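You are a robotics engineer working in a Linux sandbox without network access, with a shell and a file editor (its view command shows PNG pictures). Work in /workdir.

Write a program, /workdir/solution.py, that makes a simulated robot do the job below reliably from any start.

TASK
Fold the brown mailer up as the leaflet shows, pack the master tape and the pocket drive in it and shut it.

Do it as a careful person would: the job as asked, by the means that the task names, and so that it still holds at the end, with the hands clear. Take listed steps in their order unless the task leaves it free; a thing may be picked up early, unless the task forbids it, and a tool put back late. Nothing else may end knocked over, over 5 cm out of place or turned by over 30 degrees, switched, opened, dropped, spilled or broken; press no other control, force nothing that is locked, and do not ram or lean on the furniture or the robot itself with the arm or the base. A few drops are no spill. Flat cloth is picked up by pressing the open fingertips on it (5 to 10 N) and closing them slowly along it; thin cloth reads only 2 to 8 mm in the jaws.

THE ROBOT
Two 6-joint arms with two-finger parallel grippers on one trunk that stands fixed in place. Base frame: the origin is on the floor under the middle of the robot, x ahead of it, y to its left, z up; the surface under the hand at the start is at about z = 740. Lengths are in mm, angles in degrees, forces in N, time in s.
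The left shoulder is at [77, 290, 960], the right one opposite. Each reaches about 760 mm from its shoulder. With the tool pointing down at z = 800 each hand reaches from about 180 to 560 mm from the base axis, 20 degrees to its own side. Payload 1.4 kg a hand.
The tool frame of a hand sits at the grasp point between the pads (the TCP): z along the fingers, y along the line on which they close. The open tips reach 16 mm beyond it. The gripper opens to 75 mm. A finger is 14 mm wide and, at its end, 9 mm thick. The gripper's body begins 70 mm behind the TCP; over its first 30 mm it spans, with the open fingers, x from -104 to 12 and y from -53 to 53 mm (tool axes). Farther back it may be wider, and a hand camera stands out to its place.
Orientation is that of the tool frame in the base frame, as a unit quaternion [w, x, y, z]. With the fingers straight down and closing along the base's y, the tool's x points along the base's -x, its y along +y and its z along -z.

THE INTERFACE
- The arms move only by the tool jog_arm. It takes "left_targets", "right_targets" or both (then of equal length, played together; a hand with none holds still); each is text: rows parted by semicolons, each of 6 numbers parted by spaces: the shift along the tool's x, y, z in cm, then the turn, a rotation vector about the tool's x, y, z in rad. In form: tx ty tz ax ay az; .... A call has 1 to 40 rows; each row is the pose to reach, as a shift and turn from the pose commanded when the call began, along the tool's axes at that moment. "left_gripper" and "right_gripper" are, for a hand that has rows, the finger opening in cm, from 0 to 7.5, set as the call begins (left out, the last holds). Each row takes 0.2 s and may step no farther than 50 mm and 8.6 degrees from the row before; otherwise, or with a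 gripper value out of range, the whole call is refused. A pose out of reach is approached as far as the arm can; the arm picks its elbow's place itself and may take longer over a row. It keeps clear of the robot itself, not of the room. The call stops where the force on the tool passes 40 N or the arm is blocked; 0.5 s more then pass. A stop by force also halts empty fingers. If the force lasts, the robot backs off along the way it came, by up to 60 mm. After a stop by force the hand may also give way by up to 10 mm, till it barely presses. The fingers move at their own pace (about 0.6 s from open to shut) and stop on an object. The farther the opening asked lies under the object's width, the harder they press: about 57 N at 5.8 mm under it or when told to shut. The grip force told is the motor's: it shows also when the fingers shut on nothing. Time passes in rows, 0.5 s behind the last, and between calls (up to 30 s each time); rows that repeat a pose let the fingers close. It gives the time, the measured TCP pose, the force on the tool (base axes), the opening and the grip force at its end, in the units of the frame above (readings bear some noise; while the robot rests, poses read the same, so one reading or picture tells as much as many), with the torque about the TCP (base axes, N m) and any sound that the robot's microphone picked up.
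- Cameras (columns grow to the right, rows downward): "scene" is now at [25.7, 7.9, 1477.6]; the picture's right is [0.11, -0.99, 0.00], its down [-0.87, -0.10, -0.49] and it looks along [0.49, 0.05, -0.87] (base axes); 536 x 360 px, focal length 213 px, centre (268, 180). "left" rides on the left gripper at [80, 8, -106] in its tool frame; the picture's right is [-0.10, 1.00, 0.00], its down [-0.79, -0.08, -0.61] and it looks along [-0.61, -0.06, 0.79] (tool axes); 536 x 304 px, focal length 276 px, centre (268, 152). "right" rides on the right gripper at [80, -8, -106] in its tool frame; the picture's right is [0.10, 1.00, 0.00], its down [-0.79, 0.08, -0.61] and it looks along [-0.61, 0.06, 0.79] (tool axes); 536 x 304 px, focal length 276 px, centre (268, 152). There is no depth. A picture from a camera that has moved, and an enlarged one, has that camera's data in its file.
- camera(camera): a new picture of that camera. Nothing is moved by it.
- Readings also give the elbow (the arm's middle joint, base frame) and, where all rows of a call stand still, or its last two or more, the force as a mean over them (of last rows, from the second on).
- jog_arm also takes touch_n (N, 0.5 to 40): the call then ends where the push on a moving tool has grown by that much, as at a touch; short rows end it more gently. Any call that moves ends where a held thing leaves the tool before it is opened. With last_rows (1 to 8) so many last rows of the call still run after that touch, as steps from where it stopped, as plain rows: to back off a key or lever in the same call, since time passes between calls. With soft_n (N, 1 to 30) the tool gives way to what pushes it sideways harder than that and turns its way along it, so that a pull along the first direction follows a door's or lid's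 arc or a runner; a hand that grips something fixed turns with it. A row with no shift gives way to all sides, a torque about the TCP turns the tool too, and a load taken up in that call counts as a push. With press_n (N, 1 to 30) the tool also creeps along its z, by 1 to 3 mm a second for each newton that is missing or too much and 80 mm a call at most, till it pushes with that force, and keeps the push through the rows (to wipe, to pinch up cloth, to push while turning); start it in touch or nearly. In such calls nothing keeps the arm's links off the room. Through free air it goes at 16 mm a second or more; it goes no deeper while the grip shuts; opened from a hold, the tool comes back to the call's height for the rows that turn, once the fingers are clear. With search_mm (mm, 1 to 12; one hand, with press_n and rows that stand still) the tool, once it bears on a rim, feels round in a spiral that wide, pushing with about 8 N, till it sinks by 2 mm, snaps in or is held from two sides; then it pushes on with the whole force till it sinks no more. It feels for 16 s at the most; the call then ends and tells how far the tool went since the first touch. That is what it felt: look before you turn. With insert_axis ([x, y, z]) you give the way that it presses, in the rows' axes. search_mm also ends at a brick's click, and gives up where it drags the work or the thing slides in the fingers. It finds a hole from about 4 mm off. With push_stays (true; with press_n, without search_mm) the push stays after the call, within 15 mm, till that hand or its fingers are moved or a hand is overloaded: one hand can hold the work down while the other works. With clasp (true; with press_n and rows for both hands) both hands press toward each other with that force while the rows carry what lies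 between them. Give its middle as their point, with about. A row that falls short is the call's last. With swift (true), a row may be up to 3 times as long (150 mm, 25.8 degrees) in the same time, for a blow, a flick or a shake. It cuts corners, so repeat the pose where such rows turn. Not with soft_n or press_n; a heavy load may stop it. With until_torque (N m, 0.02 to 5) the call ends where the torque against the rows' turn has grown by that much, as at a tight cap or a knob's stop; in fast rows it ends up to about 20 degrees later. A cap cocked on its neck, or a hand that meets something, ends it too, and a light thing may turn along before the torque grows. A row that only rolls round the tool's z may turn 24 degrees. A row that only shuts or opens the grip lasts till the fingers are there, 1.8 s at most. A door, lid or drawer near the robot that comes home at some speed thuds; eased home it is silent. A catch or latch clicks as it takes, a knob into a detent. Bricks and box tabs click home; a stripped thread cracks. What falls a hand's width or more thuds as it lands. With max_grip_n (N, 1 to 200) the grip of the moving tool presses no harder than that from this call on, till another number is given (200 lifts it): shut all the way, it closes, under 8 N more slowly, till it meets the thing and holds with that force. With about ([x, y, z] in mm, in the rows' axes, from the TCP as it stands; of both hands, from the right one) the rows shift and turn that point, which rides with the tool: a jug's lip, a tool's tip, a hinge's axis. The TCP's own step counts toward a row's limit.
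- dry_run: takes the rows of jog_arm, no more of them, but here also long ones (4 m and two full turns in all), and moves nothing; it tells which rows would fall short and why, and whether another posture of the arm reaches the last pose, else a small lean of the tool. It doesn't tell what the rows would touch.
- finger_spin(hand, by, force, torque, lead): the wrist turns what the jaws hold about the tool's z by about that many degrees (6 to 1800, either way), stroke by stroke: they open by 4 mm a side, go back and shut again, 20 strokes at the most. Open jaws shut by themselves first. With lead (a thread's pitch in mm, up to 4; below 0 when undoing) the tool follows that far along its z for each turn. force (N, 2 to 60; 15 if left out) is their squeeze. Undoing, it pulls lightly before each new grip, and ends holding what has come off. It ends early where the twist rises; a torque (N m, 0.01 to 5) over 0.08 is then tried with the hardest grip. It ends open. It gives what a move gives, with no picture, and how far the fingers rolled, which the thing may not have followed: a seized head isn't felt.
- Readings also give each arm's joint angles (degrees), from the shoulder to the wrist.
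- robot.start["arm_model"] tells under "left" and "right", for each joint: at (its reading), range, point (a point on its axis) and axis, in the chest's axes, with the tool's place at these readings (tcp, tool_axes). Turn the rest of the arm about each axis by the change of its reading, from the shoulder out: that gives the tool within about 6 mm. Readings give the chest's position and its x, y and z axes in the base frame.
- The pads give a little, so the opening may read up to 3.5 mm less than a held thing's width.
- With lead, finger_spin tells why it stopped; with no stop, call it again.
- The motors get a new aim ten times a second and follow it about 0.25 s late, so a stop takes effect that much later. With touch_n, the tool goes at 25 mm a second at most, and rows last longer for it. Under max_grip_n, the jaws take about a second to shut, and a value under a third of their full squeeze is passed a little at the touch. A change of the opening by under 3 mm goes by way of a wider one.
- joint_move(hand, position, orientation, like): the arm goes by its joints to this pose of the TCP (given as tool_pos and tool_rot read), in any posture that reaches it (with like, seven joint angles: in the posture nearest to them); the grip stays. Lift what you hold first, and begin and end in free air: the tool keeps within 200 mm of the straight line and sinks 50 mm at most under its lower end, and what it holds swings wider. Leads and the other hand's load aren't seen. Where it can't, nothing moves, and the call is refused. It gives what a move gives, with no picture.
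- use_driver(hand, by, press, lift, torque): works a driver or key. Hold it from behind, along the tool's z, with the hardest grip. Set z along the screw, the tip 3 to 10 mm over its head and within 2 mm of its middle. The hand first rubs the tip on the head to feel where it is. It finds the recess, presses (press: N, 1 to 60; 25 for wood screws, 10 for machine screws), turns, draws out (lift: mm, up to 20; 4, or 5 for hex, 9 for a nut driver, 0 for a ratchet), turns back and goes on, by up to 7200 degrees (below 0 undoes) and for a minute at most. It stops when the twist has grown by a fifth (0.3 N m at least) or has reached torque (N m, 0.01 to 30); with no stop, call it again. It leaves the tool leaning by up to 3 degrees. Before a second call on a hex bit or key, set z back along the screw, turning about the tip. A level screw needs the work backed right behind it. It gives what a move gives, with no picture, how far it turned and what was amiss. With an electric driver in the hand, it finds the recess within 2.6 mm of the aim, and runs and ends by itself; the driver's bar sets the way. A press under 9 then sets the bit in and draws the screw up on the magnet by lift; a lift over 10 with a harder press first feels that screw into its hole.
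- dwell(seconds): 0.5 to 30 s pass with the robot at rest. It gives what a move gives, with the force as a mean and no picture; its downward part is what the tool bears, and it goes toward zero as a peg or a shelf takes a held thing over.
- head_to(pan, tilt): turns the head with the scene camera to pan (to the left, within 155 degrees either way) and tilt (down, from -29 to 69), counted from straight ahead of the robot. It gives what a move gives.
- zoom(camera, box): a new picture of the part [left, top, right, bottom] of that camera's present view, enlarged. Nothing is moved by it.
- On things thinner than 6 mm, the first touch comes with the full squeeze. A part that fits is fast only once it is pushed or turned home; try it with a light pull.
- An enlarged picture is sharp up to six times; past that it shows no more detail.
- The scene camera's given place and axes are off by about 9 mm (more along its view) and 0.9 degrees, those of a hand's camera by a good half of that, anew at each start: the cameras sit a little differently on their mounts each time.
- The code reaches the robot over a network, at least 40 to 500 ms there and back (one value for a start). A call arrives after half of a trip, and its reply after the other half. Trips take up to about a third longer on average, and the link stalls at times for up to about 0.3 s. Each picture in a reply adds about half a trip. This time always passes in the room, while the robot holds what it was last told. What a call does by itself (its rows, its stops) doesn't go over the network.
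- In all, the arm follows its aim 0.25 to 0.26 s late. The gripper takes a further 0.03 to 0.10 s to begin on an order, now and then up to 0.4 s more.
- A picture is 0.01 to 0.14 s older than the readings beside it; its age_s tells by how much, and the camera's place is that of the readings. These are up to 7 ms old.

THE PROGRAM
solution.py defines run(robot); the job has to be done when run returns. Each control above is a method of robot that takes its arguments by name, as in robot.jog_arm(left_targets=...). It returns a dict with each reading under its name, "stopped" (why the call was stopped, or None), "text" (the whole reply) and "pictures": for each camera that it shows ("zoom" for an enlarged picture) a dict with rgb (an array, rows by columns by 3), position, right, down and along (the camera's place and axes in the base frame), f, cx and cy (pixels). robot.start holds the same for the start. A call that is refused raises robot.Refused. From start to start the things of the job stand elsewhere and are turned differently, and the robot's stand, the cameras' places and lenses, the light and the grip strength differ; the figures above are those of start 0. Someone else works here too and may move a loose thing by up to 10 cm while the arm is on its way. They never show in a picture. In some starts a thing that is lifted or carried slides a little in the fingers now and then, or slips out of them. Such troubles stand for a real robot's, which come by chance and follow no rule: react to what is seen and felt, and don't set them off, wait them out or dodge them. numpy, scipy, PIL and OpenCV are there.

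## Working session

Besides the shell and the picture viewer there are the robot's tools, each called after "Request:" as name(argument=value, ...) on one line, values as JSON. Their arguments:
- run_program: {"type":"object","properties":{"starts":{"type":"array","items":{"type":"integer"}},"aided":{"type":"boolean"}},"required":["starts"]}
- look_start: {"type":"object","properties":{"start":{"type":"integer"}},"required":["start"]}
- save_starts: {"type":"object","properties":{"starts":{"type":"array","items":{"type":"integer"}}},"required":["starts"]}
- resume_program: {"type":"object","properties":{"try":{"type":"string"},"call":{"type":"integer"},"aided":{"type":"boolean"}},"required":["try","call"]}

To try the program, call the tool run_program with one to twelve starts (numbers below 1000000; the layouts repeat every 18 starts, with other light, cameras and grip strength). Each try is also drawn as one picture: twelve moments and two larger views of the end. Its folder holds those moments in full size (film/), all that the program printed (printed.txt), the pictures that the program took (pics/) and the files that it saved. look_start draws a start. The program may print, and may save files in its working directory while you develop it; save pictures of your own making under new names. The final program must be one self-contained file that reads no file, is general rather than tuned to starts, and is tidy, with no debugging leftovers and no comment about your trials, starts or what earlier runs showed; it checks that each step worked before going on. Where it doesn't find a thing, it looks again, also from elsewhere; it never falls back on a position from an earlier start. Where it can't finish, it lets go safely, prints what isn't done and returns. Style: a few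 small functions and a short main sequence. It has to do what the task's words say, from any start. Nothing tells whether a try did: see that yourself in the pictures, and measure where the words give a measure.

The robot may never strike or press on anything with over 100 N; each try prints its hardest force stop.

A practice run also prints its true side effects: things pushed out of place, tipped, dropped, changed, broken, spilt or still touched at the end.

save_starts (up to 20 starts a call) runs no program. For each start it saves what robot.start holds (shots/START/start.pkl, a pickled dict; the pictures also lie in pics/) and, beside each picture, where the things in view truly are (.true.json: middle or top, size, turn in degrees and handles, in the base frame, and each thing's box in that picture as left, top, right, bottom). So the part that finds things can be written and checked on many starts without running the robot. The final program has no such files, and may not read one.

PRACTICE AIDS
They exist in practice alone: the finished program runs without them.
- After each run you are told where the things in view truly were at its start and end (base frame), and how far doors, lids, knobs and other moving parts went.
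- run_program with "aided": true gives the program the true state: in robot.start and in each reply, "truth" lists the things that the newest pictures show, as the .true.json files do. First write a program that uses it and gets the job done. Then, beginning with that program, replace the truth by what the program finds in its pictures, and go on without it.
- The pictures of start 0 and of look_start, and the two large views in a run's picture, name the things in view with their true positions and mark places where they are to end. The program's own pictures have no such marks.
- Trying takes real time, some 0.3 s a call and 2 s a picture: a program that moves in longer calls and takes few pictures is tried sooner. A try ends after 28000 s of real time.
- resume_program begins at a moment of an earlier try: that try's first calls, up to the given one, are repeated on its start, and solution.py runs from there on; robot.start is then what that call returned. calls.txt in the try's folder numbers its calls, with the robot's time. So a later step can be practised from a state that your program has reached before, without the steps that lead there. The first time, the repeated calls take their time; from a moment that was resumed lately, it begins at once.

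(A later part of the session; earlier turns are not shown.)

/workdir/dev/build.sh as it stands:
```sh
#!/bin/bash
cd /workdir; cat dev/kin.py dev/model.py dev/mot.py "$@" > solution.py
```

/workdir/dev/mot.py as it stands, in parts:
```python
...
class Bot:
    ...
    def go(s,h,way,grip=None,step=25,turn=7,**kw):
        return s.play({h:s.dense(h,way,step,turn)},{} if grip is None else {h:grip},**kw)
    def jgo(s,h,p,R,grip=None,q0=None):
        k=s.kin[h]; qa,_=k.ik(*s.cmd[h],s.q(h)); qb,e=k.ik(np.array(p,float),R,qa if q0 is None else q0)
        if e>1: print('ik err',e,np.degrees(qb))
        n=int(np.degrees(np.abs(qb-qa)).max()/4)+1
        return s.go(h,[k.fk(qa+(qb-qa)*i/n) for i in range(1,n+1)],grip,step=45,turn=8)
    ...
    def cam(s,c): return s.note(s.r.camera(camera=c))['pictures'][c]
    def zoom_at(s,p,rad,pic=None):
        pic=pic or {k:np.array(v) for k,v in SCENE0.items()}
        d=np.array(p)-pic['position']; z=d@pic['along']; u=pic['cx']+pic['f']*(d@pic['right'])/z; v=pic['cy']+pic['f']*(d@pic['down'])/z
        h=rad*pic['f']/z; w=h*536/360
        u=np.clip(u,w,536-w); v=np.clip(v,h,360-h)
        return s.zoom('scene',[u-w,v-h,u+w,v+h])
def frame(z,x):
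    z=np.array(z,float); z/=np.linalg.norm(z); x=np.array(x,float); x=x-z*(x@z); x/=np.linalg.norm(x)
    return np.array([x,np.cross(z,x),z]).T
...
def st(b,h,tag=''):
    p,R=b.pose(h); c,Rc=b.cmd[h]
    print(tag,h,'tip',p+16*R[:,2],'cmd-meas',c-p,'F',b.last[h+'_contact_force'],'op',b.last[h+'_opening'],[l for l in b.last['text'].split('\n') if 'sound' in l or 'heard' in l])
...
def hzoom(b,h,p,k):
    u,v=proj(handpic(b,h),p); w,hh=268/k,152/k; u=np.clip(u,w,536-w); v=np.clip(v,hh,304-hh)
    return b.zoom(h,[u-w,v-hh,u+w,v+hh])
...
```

View /workdir/start0/pics/000_scene.png

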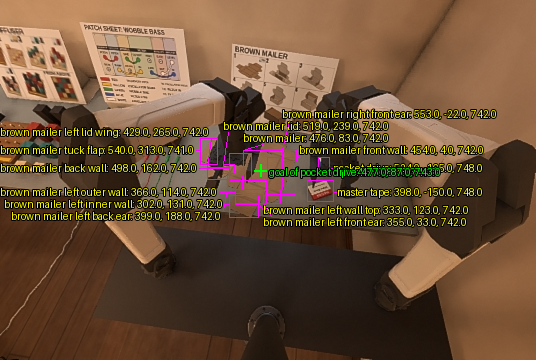

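```bash
cd /workdir; ls runs/017_start7 runs/017_start7/* pics shots/7 shots/7/pics; cat shots/7/pics/000_scene.true.json | head -c 7000
```

```text
runs/017_start7/calls.txt
runs/017_start7/film.png
runs/017_start7/log.jsonl
runs/017_start7/printed.txt
runs/017_start7/solution.py

pics:
all_scene.png
leaf.png
rect.png
s.png

runs/017_start7:
calls.txt
film
film.png
log.jsonl
pics
printed.txt
solution.py

runs/017_start7/film:
00_25s.png
01_32s.png
02_37s.png
03_42s.png
04_48s.png
05_54s.png
06_54s.png
07_59s.png
08_60s.png
09_65s.png
10_71s.png
11_71s.png

runs/017_start7/pics:
057_scene.json
057_scene.png
063_zoom.json
063_zoom.png
067_zoom.json
067_zoom.png

shots/7:
pics
start.pkl

shots/7/pics:
000_left.json
000_left.png
000_left.true.json
000_right.json
000_right.png
000_right.true.json
000_scene.json
000_scene.png
000_scene.true.json
{"time_s": 0.0, "things": [{"name": "brown mailer", "centre": [436.0, 99.0, 742.0], "size": [166.0, 103.0, 3.0], "yaw": 4.0, "tilt": 0, "foot_top_z": [740.0, 743.0], "box": [221, 148, 250, 188]}, {"name": "master tape", "centre": [427.0, -185.0, 748.0], "size": [80.0, 58.0, 17.0], "yaw": 63.0, "tilt": 0, "foot_top_z": [740.0, 757.0], "box": [297, 156, 322, 178]}, {"name": "brown mailer inside", "top": [436.0, 103.0, 743.0], "size": [122.0, 76.0], "yaw": 4.0}, {"name": "pocket drive", "centre": [292.0, -99.0, 748.0], "size": [88.0, 46.0, 16.0], "yaw": -133.0, "tilt": 0, "foot_top_z": [740.0, 756.0], "box": [276, 188, 303, 213]}, {"name": "green synth lead", "centre": [328.0, 462.0, 743.0], "corners": [[400.0, 483.0, 745.0], [272.0, 480.0, 742.0], [270.0, 442.0, 742.0], [400.0, 441.0, 745.0]], "top_z": 745.0, "box": [121, 177, 142, 213]}, {"name": "red synth lead", "centre": [328.0, 551.0, 743.0], "corners": [[400.0, 572.0, 745.0], [274.0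, 567.0, 742.0], [273.0, 534.0, 742.0], [400.0, 530.0, 745.0]], "top_z": 745.0, "box": [95, 177, 118, 212]}, {"name": "brown mailer left front ear", "centre": [340.0, 11.0, 742.0], "handles": [[323.0, 14.0, 742.0]], "moves": "turns", "axis": [-0.07, 1.0, 0.0], "pivot": [363.0, 10.0, 742.0], "now": -0.0, "shut_open": [90.0, 0.0], "box": [251, 183, 266, 196]}, {"name": "green plug", "centre": [423.0, 483.0, 746.0], "size": [11.0, 11.0, 51.0], "yaw": -90.0, "tilt": 90, "foot_top_z": [740.0, 751.0], "box": [129, 165, 134, 177]}, {"name": "green plug", "centre": [423.0, 441.0, 746.0], "size": [11.0, 11.0, 51.0], "yaw": -90.0, "tilt": 90, "foot_top_z": [740.0, 751.0], "box": [141, 165, 146, 177]}, {"name": "red plug", "centre": [423.0, 530.0, 746.0], "size": [11.0, 11.0, 51.0], "yaw": -90.0, "tilt": 90, "foot_top_z": [740.0, 751.0], "box": [116, 166, 122, 177]}, {"name": "red plug", "centre": [423.0, 572.0, 746.0], "size": [11.0, 11.0, 51.0], "yaw": -90.0, "tilt": 90, "foot_top_z": [740.0, 751.0], "box": [105, 166, 110, 178]}, {"name": "brown mailer tuck flap", "centre": [418.0, 337.0, 741.0], "handles": [[417.0, 357.0, 741.0]], "moves": "turns", "axis": [1.0, 0.07, 0.0], "pivot": [420.0, 311.0, 741.0], "now": 0.0, "shut_open": [90.0, 0.0], "box": [162, 156, 180, 189]}, {"name": "brown mailer front wall", "centre": [442.0, 18.0, 742.0], "moves": "turns", "axis": [-1.0, -0.07, 0.0], "pivot": [440.0, 48.0, 742.0], "now": -0.0, "shut_open": [90.0, 0.0], "box": [247, 147, 267, 185]}, {"name": "white plug", "centre": [424.0, 619.0, 746.0], "size": [11.0, 11.0, 51.0], "yaw": -90.0, "tilt": 90, "foot_top_z": [740.0, 751.0], "box": [92, 166, 98, 178]}, {"name": "brown mailer left wall top", "centre": [289.0, 88.0, 742.0], "moves": "turns", "axis": [-0.07, 1.0, 0.0], "pivot": [292.0, 88.0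, 742.0], "now": -0.0, "shut_open": [90.0, 0.0], "box": [223, 201, 251, 205]}, {"name": "brown mailer left lid wing", "centre": [330.0, 254.0, 742.0], "handles": [[307.0, 262.0, 742.0]], "moves": "turns", "axis": [-0.07, 1.0, 0.0], "pivot": [352.0, 254.0, 742.0], "now": -0.0, "shut_open": [90.0, 0.0], "box": [179, 187, 204, 202]}]}
```

View /workdir/pics/leaf.png

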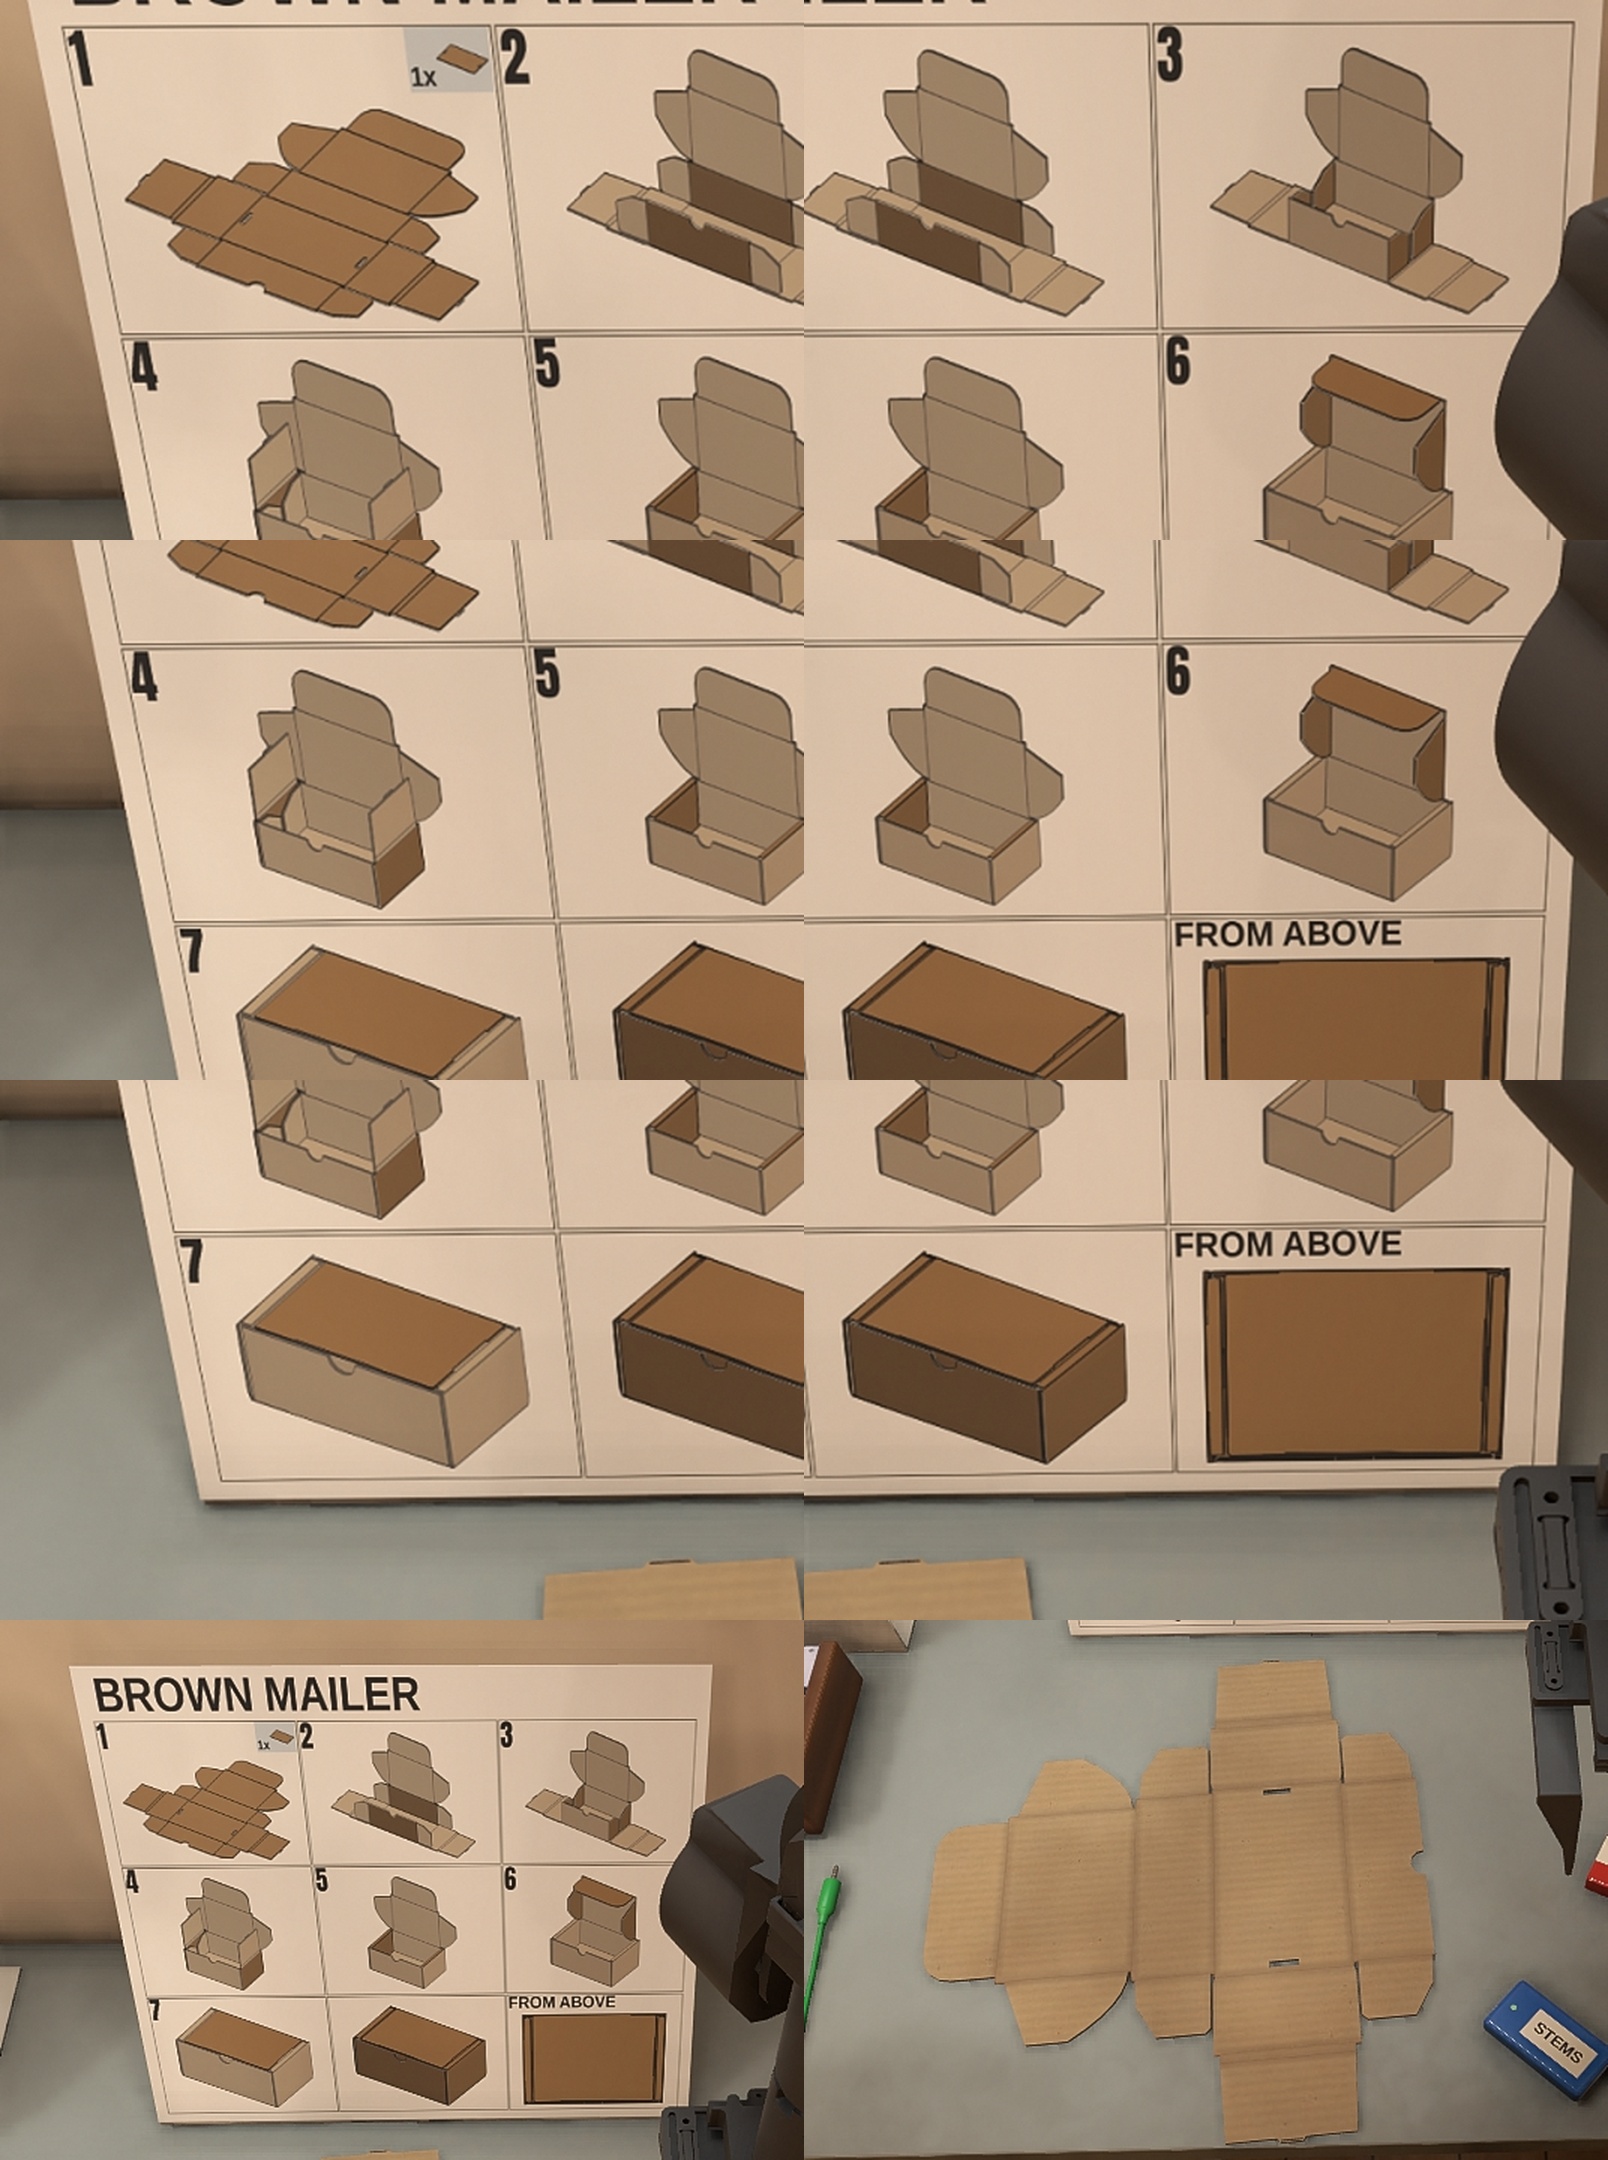

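View /workdir/runs/017_start7/film.png

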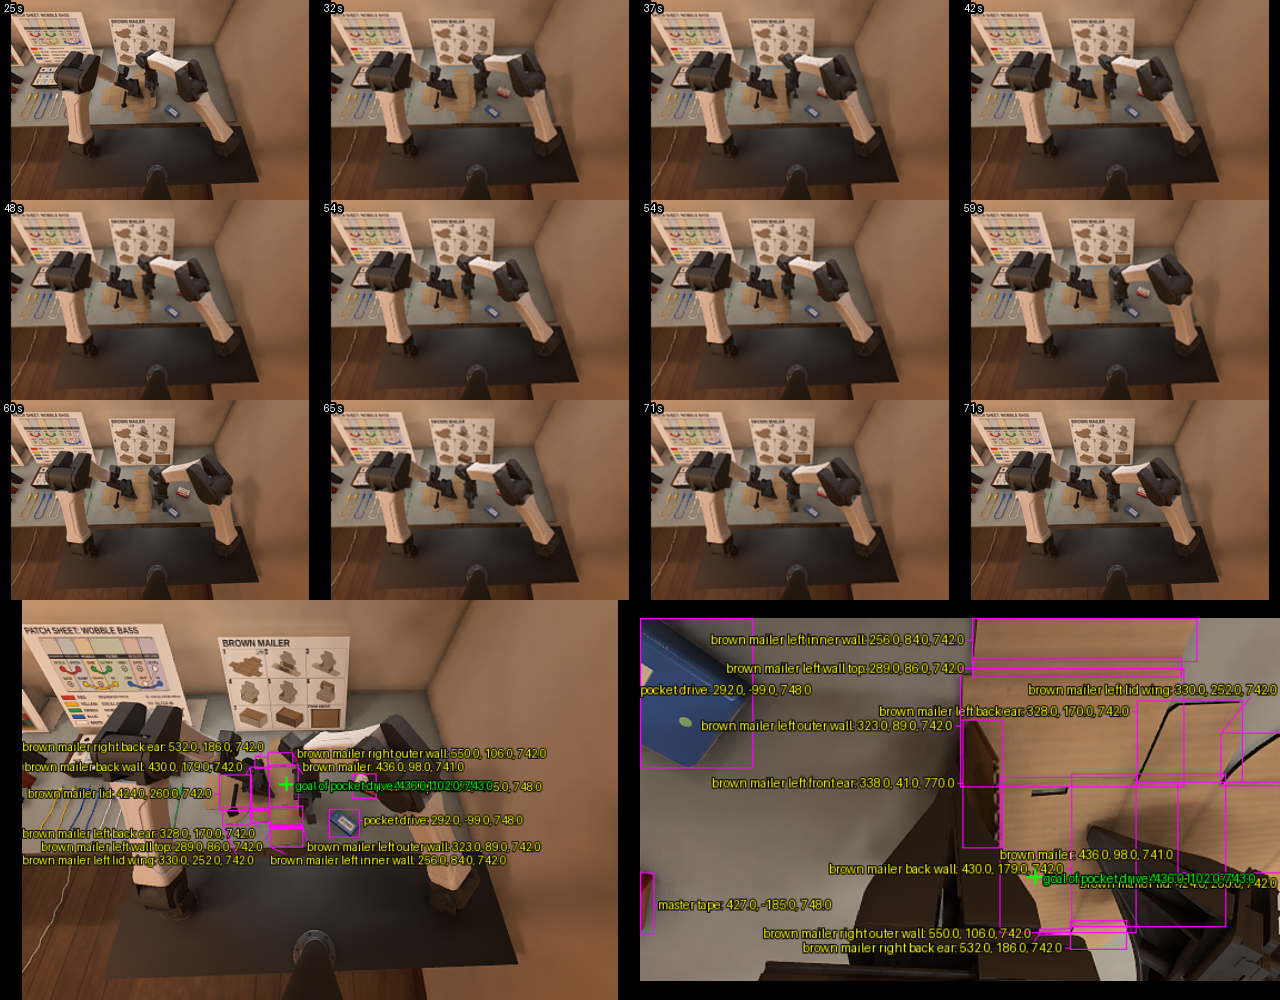

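View /workdir/pics/all_scene.png

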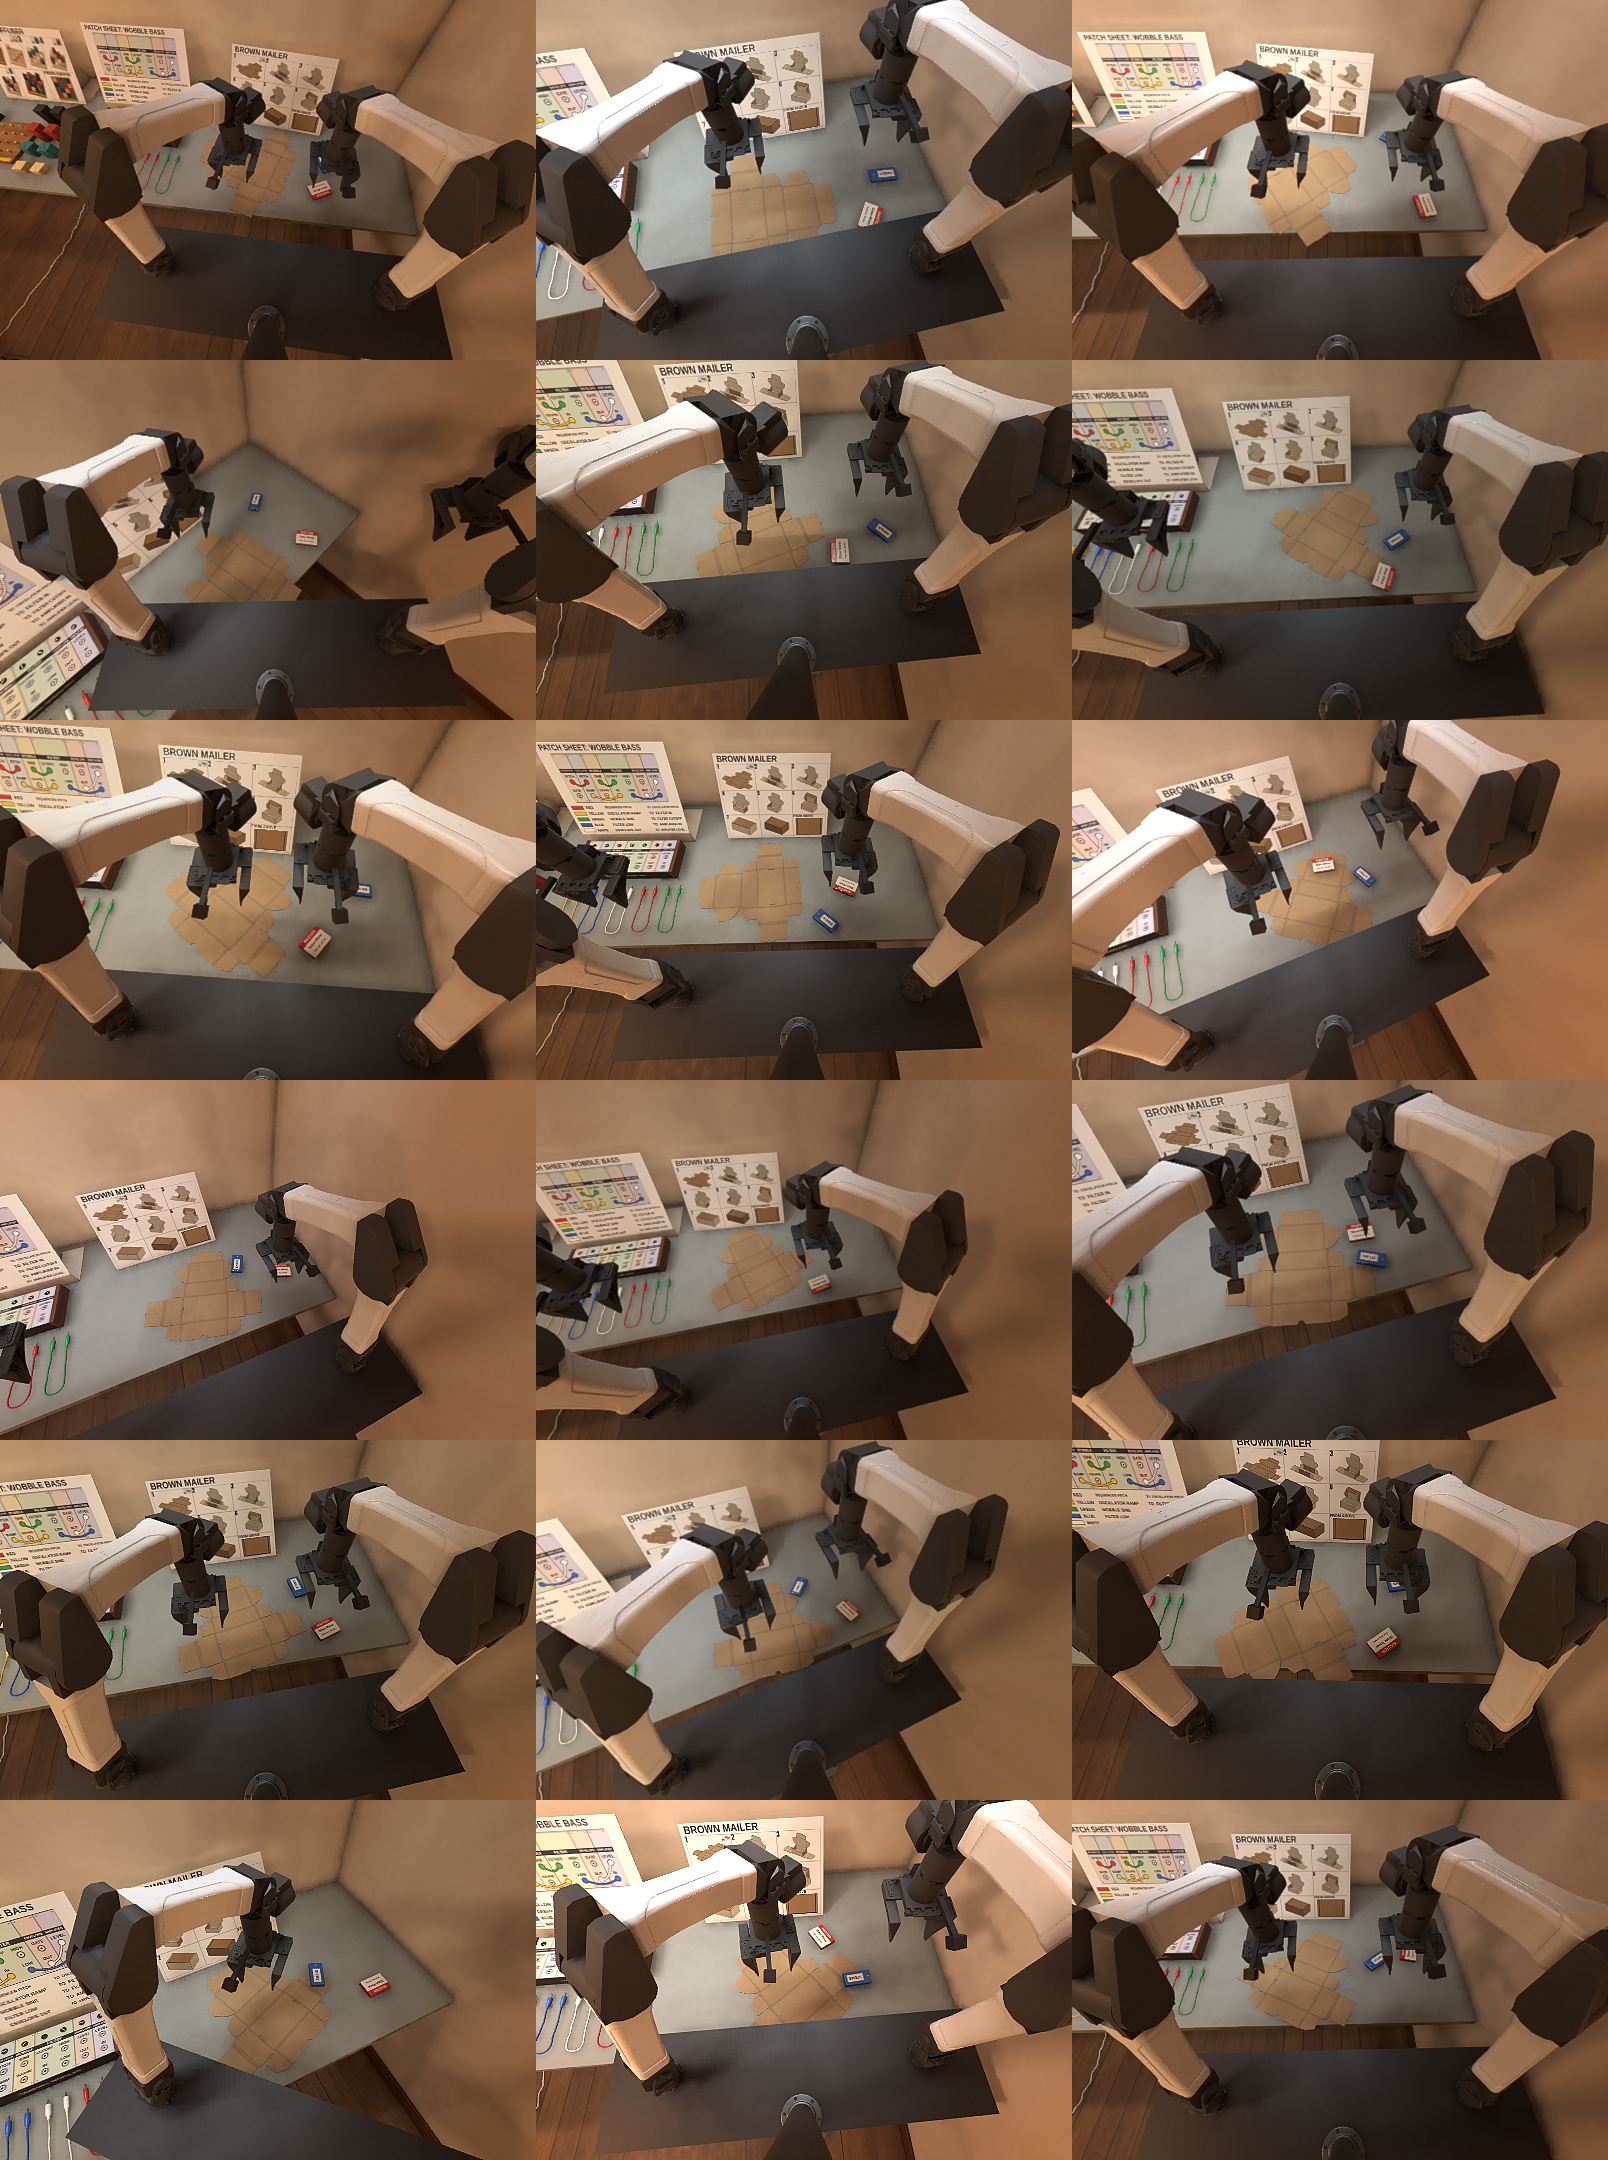

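```bash
cd /workdir; for r in runs/00[2-9]* runs/01[0-3]*; do echo $r $(ls $r/pics | grep png | tr '\n' ' '); done; cat dev/sheet.py; cat dev/e2.py dev/e3.py | head -80
```

```text
runs/002_start7 000_left.png 000_right.png 000_scene.png 001_zoom.png 002_zoom.png 003_zoom.png 004_zoom.png 005_zoom.png 006_zoom.png 007_zoom.png 008_zoom.png
runs/003_start7 000_left.png 000_right.png 000_scene.png
runs/004_start7 000_left.png 000_right.png 000_scene.png 001_right.png 004_zoom.png 006_zoom.png 009_zoom.png 011_zoom.png 014_zoom.png 016_zoom.png 018_right.png
runs/005_start7 000_left.png 000_right.png 000_scene.png 021_zoom.png 022_right.png 023_scene.png 031_zoom.png 032_right.png 033_scene.png
runs/006_start7 035_scene.png 043_zoom.png 044_scene.png
runs/007_start7 000_left.png 000_right.png 000_scene.png 001_zoom.png 002_zoom.png 003_zoom.png 004_zoom.png 005_zoom.png
runs/008_start7 000_left.png 000_right.png 000_scene.png 006_left.png 007_zoom.png 011_zoom.png 014_zoom.png 018_zoom.png 022_zoom.png 025_zoom.png 029_zoom.png
runs/009_start7 015_scene.png 017_zoom.png 023_zoom.png
runs/010_start7 015_scene.png 016_zoom.png 018_zoom.png 020_zoom.png 022_zoom.png 025_zoom.png 027_zoom.png 029_zoom.png 031_zoom.png
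runs/011_start7 019_zoom.png
runs/012_start7 020_zoom.png 021_scene.png 026_zoom.png 030_zoom.png
runs/013_start7 000_left.png 000_right.png 000_scene.png 007_scene.png 012_zoom.png 016_zoom.png 019_zoom.png 023_zoom.png
import sys,glob
from PIL import Image,ImageDraw
def sheet(fs,out,cols=3,sc=1.0):
    ims=[Image.open(f).convert('RGB') for f in fs]
    w=int(max(i.width for i in ims)*sc);h=int(max(i.height for i in ims)*sc)
    W=Image.new('RGB',(w*cols,h*((len(ims)+cols-1)//cols)))
    for i,(im,f) in enumerate(zip(ims,fs)):
        im=im.resize((int(im.width*sc),int(im.height*sc)),Image.LANCZOS); ImageDraw.Draw(im).text((3,3),f.split('/')[-1],fill=(255,255,0))
        W.paste(im,((i%cols)*w,(i//cols)*h))
    W.save(out)
if __name__=='__main__':
    run=sorted(glob.glob(f'/workdir/runs/{sys.argv[1]}*'))[-1]
    pat=sys.argv[2] if len(sys.argv)>2 else ''
    fs=[f for f in sorted(glob.glob(run+'/pics/*.png')) if pat in f.split('/')[-1] and not f.split('/')[-1].startswith('000')]
    a=int(sys.argv[3]) if len(sys.argv)>3 else 0; b=int(sys.argv[4]) if len(sys.argv)>4 else 999
    sheet(fs[a:b],'/workdir/pics/s.png',int(sys.argv[5]) if len(sys.argv)>5 else 3,float(sys.argv[6]) if len(sys.argv)>6 else 1); print(len(fs))
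def run(robot):
    b=Bot(robot)
    m=b.truth['brown mailer']; B=rot(Z,np.radians(m['yaw'])); o=np.array([*m['centre'][:2],740.])
    W=lambda x,y,z: o+B@[x,y,z]
    RL=frame(B@[0,-0.45,-1],-X)
    b.jgo('left',*tip(W(0,25,80),RL),0); b.go('left',[tip(W(0,25,20),RL)]); st(b,'left')
    for z in (12,8,4,0,-4,-8,-12):
        b.go('left',[tip(W(0,25,z),RL)]); st(b,'left',z)
    RR=frame(B@[0,1,-1],-X)
    b.jgo('right',*tip(W(35,-135,80),RR),0)
    for z in (20,12,8,4,0,-4,-8):
        b.go('right',[tip(W(35,-135,z),RR)]); st(b,'right',z)
    b.zoom_at(W(0,-60,0),130); b.cam('right'); b.cam('scene')
    for y in (-120,-115,-110,-105,-100,-90):
        b.go('right',[tip(W(35,y,-6),RR)],step=5); st(b,'right',y); print(angles(b))
    b.zoom_at(W(0,-60,0),130); b.cam('right'); b.cam('scene')
    print(angles(b))
import time
def run(robot):
    t0=time.time(); print(list(robot.start.keys()))
    b=Bot(robot)
    B=rot(Z,np.radians(4)); o=np.array([436,99,740.])
    W=lambda x,y,z: o+B@[x,y,z]
    RR=frame(B@[0,1,-1],-X)
    b.cmd['right']=tip(W(35,-90,-6),RR)
    def arc(a,r): a=np.radians(a); return tip(W(35,-52+10-r*np.cos(a),4+r*np.sin(a)),RR)
    for a,r in ((0,50),(10,52),(20,52),(35,50),(50,48),(70,48)):
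        b.go('right',[arc(a,r)],step=5); st(b,'right',a); print(angles(b),time.time()-t0)
    b.zoom_at(W(0,-60,0),130); print(time.time()-t0); b.cam('scene'); print(time.time()-t0)
    for a in (90,105,120,135):
        b.go('right',[arc(a-10,48),arc(a,48)],step=10); st(b,'right',a); print(angles(b),time.time()-t0)
        b.go('right',[arc(a-20,48),arc(a-40,48),arc(a-60,48),arc(20,48)],step=15); print('   back',angles(b),time.time()-t0)
        b.go('right',[arc(a-60,48),arc(a-40,48),arc(a-20,48)],step=15)
    b.go('right',[arc(80,48),arc(60,48),arc(40,48),arc(20,48)],step=15)
    for i in range(3): b.note(robot.dwell(seconds=5)); print(angles(b),time.time()-t0)
```

```bash
cd /workdir; python3 dev/sheet.py 007 zoom 0 9 2 1; cp pics/s.png pics/s1.png; python3 dev/sheet.py 004 "" 0 9 3 0.66; cat runs/007_start7/solution.py | tail -12; python3 - <<E
from PIL import Image
print(Image.open('/workdir/runs/007_start7/pics/001_zoom.png').size)
E
```

```text
5
8
def tip(p,R,y=0): return np.array(p,float)-R@[0,y,16],R
def angles(b):
    m=b.truth['brown mailer']
    return 't=%.0f box %s %s tilt %s | '%(b.last['time_s'],m['centre'],m['yaw'],m['tilt'])+' '.join('%s=%s'%(''.join(w[0] for w in n.split()),t['now']) for n,t in sorted(b.truth.items()) if 'now' in t)
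def st(b,h,tag=''):
    p,R=b.pose(h); c,Rc=b.cmd[h]
    print(tag,h,'tip',p+16*R[:,2],'cmd-meas',c-p,'F',b.last[h+'_contact_force'],'op',b.last[h+'_opening'],[l for l in b.last['text'].split('\n') if 'sound' in l or 'heard' in l])
def run(robot):
    b=Bot(robot)
    B=rot(Z,np.radians(4)); o=np.array([436,99,740.])
    W=lambda x,y,z: o+B@[x,y,z]
    for p in [(-125,-20),(0,-20),(125,-20),(-70,170),(70,170)]: b.zoom_at(W(*p,0),105)
(536, 360)
```

View /workdir/pics/s1.png

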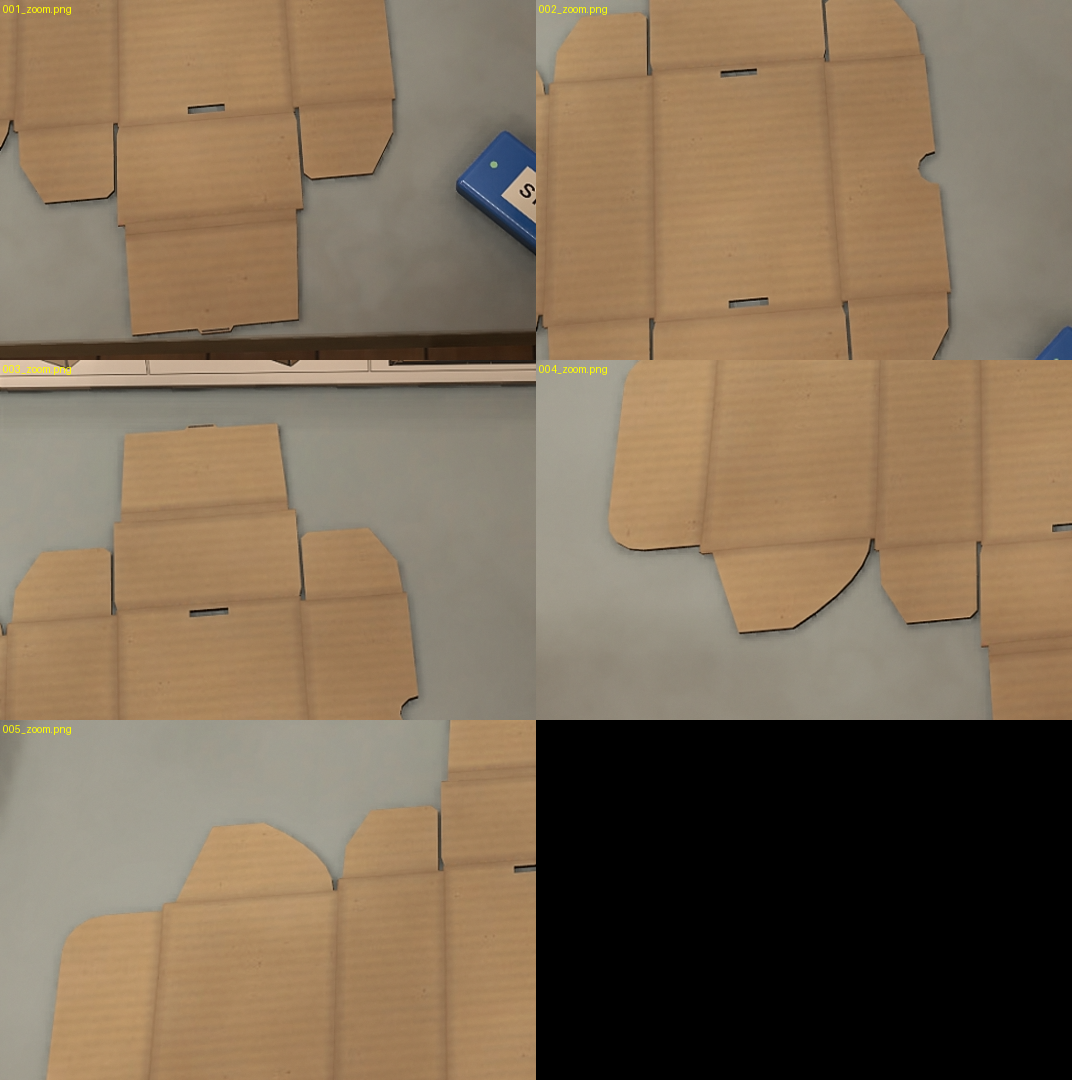

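View /workdir/pics/s.png

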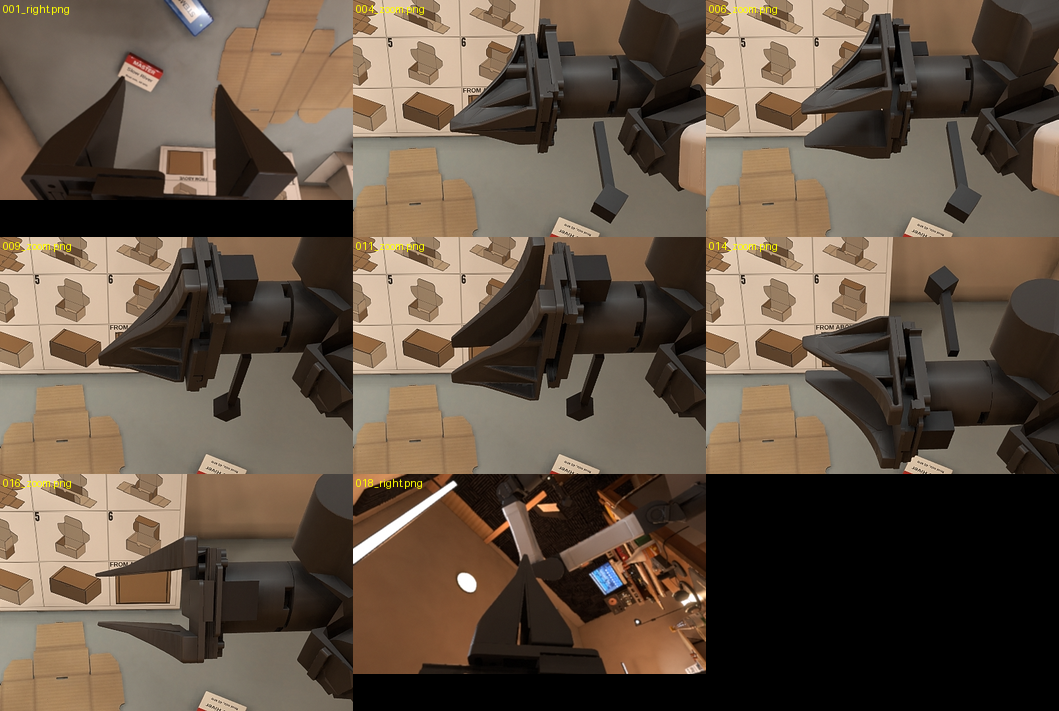

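```bash
cd /workdir; cat > dev/e10.py <<'E'
def run(robot):
    b=Bot(robot)
    RR=frame(-Z,-X); 
    b.jgo('right',[330,-40,850],RR,0)
    RL=frame(-Y,-X)
    b.jgo('left',[330,120,850],RL,0)
    b.go('left',[b.cmd['left']]*2)
    st(b,'right'); st(b,'left')
    p0,R0=b.cmd['left']
    rows='; '.join('0 0 %.2f 0 0 0'%(d/10) for d in range(100,160,2))
    t=time.time()
    r=robot.dry_run(left_targets=rows); print(r['text'],time.time()-t); print([k for k in r])
    r=robot.dry_run(left_targets='0 0 16 0 0 0'); print(r['text'])
    b.cam('left'); hzoom(b,'left',[330,-40,890],1.5)
    b.zoom_at([330,0,880],130)
import time
E
dev/build.sh dev/e10.py
```

```text
(no output)
```

Request:
run_program(starts=[7], aided=true)

```text
start 7: the program ran to its end; ended at 14 s after 9 calls; force stops 0; side effects: none; picture: runs/018_start7/film.png
truly, at the start (base frame, mm): brown mailer middle [436.0, 99.0, 742.0], turned 4.0 degrees; master tape middle [427.0, -185.0, 748.0], turned 63.0 degrees; brown mailer inside top [436.0, 103.0, 743.0], turned 4.0 degrees; pocket drive middle [292.0, -99.0, 748.0], turned -133.0 degrees; green synth lead middle [328.0, 462.0, 743.0]; red synth lead middle [328.0, 551.0, 743.0]; brown mailer left front ear middle [340.0, 11.0, 742.0], turned to -0.0 degrees (shut 90.0, open 0.0); green plug middle [423.0, 483.0, 746.0], turned -90.0 degrees; green plug middle [423.0, 441.0, 746.0], turned -90.0 degrees; red plug middle [423.0, 530.0, 746.0], turned -90.0 degrees; red plug middle [423.0, 572.0, 746.0], turned -90.0 degrees; brown mailer tuck flap middle [418.0, 337.0, 741.0], turned to 0.0 degrees (shut 90.0, open 0.0); brown mailer front wall middle [442.0, 18.0, 742.0], turned to -0.0 degrees (shut 90.0,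 open 0.0); white plug middle [424.0, 619.0, 746.0], turned -90.0 degrees; brown mailer left wall top middle [289.0, 88.0, 742.0], turned to -0.0 degrees (shut 90.0, open 0.0); brown mailer left lid wing middle [330.0, 254.0, 742.0], turned to -0.0 degrees (shut 90.0, open 0.0)
truly, at the end (base frame, mm): brown mailer middle [436.0, 99.0, 742.0], turned 4.0 degrees; master tape middle [427.0, -185.0, 748.0], turned 63.0 degrees; brown mailer inside top [436.0, 103.0, 743.0], turned 4.0 degrees; pocket drive middle [292.0, -99.0, 748.0], turned -133.0 degrees; brown mailer left outer wall middle [322.0, 90.0, 742.0], turned to -0.0 degrees (shut 90.0, open 0.0); brown mailer left back ear middle [328.0, 172.0, 742.0], turned to -0.0 degrees (shut 90.0, open 0.0); brown mailer left wall top middle [289.0, 88.0, 742.0], turned to -0.0 degrees (shut 90.0, open 0.0); brown mailer left front ear middle [340.0, 11.0, 742.0], turned to -0.0 degrees (shut 90.0, open 0.0); brown mailer left inner wall middle [256.0, 85.0, 742.0], turned to -0.0 degrees (shut 90.0, open 0.0); brown mailer back wall middle [430.0, 181.0, 742.0], turned to -0.0 degrees (shut 90.0, open 0.0); brown mailer front wall middle [442.0, 18.0, 742.0], turned to -0.0 degrees (shut 90.0, open 0.0); brown mailer left lid wing middle [330.0, 254.0, 742.0], turned to -0.0 degrees (shut 90.0, open 0.0); brown mailer lid middle [424.0, 261.0, 742.0], turned to 0.0 degrees (shut 90.0, open 0.0); brown mailer right back ear middle [532.0, 187.0, 742.0], turned to -0.0 degrees (shut 90.0, open 0.0); brown mailer right outer wall middle [550.0, 108.0, 742.0], turned to -0.0 degrees (shut 90.0, open 0.0); brown mailer right front ear middle [544.0, 26.0, 742.0], turned to -0.0 degrees (shut 90.0, open 0.0)
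truly, parts that move: brown mailer left front ear turns from 90 (shut) to 0 (open) degrees: -0 at the start, -0 to -0 on the way, -0 at the end; brown mailer tuck flap turns from 90 (shut) to 0 (open) degrees: 0 at the start, 0 to 0 on the way, 0 at the end; brown mailer front wall turns from 90 (shut) to 0 (open) degrees: -0 at the start, -0 to -0 on the way, -0 at the end; brown mailer left wall top turns from 90 (shut) to 0 (open) degrees: -0 at the start, -0 to -0 on the way, -0 at the end; brown mailer left lid wing turns from 90 (shut) to 0 (open) degrees: -0 at the start, -0 to -0 on the way, -0 at the end; brown mailer left outer wall turns from 90 (shut) to 0 (open) degrees: -0 at the start, -0 to -0 on the way, -0 at the end; brown mailer left inner wall turns from 90 (shut) to 0 (open) degrees: -0 at the start, -0 to -0 on the way, -0 at the end; brown mailer left back ear turns from 90 (shut) to 0 (open) degrees: -0 at the start, -0 to -0 on the way, -0 at the end
ik err 37.94511843693955 [  2.5  55.7 137.7 -88.    2.4  85.3]
 right tip [330.4 -38.8 835.9] cmd-meas [-0.3 -1.1 -1.9] F [0.2, -0.1, 0.2] op 0.0 []
 left tip [326.9 104.4 844.8] cmd-meas [ 0.7 -0.2 -1.5] F [0.4, 0.7, 1.3] op 0.0 []
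left hand would fall short: row 1, 2, 3, 4, 5, 6, 7, 8, 9, 10, 11, 12, 13, 14, 15, 16, 17, 18, 19, 20, 21, 22, 23, 24, 25, 26, 27, 28, 29, 30 (row 1: joint 4 at its end (1 is at the shoulder); short by 62.0 mm and 2.0 degrees; no clear posture reaches the last pose from here; it does with the tool turned by [8.0, 0.0, -12.0] degrees about the base axes) 0.5397803783416748
['stopped', 'text', 'left hand would fall short', 'truth', 'pictures']
left hand would fall short: row 1 (row 1: joint 4 at its end (1 is at the shoulder); short by 122.0 mm and 2.0 degrees; no clear posture reaches the last pose from here; it does with the tool turned by [8.0, 0.0, -12.0] degrees about the base axes)
```

```bash
cd /workdir; sed -n '/^def run/,$p' runs/004_start7/solution.py; cat runs/004_start7/printed.txt | head -30; python3 dev/sheet.py 018 "" 0 9 2 1.4; cat runs/018_start7/pics/*left.json | tail -c 600
```

```text
def run(robot):
    b=Bot(robot); print(type(robot.start['truth']), str(robot.start['truth'])[:300])
    b.cam('right')
    Rh=rot(X,np.pi/2)@D0
    for R,g in [(Rh,0),(Rh,40),(Rh@rot(Z,-np.pi/2),0),(Rh@rot(Z,-np.pi/2),40),(Rh@rot(Z,-np.pi),40),(Rh@rot(Z,-np.pi*3/4),40)]:
        b.jgo('right',[330,0,1150],R,g); print(b.pose('right')[0],np.degrees(b.q('right')))
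        b.zoom_at([330,-50,1150],110)
    b.go('right',[b.cmd['right']],0); b.cam('right')
<class 'list'> [{'name': 'brown mailer', 'centre': [436.0, 99.0, 742.0], 'size': [166.0, 103.0, 3.0], 'yaw': 4.0, 'tilt': 0, 'foot_top_z': [740.0, 743.0]}, {'name': 'master tape', 'centre': [427.0, -185.0, 748.0], 'size': [80.0, 58.0, 17.0], 'yaw': 63.0, 'tilt': 0, 'foot_top_z': [740.0, 757.0]}, {'name': 'brown ma
[ 329.9    0.6 1148. ] [ 23.2   1.3 119.6 -30.3  23.3  89.5]
[ 329.7    0.7 1148.1] [ 23.2   1.3 119.6 -30.2  23.3  89.5]
[ 331.5   -0.2 1149.7] [ 26.2  -9.2 119.3 -20.3  26.3   0.5]
[ 331.7   -0.2 1149.7] [ 26.2  -9.3 119.3 -20.2  26.3   0.2]
[ 330.2   -0.3 1150. ] [ 30.6 -16.8 134.6 -27.4  30.7 -90.2]
[ 329.2   -0.1 1149.1] [ 29.4 -15.7 127.  -20.8  29.6 -45.7]
3
{"position": [180.2, 470.7, 1088.5], "right": [0.0948, 0.9954, 0.0139], "down": [0.7866, -0.0835, 0.6118], "along": [0.6101, -0.0471, -0.7909], "f": 276.2, "cx": 268.0, "cy": 152.0, "age_s": 0.11}{"position": [246.5, 226.0, 853.2], "right": [-0.0817, 0.015, -0.9966], "down": [0.7853, 0.6167, -0.0551], "along": [0.6137, -0.787, -0.0622], "f": 276.2, "cx": 268.0, "cy": 152.0, "age_s": 0.111}
```

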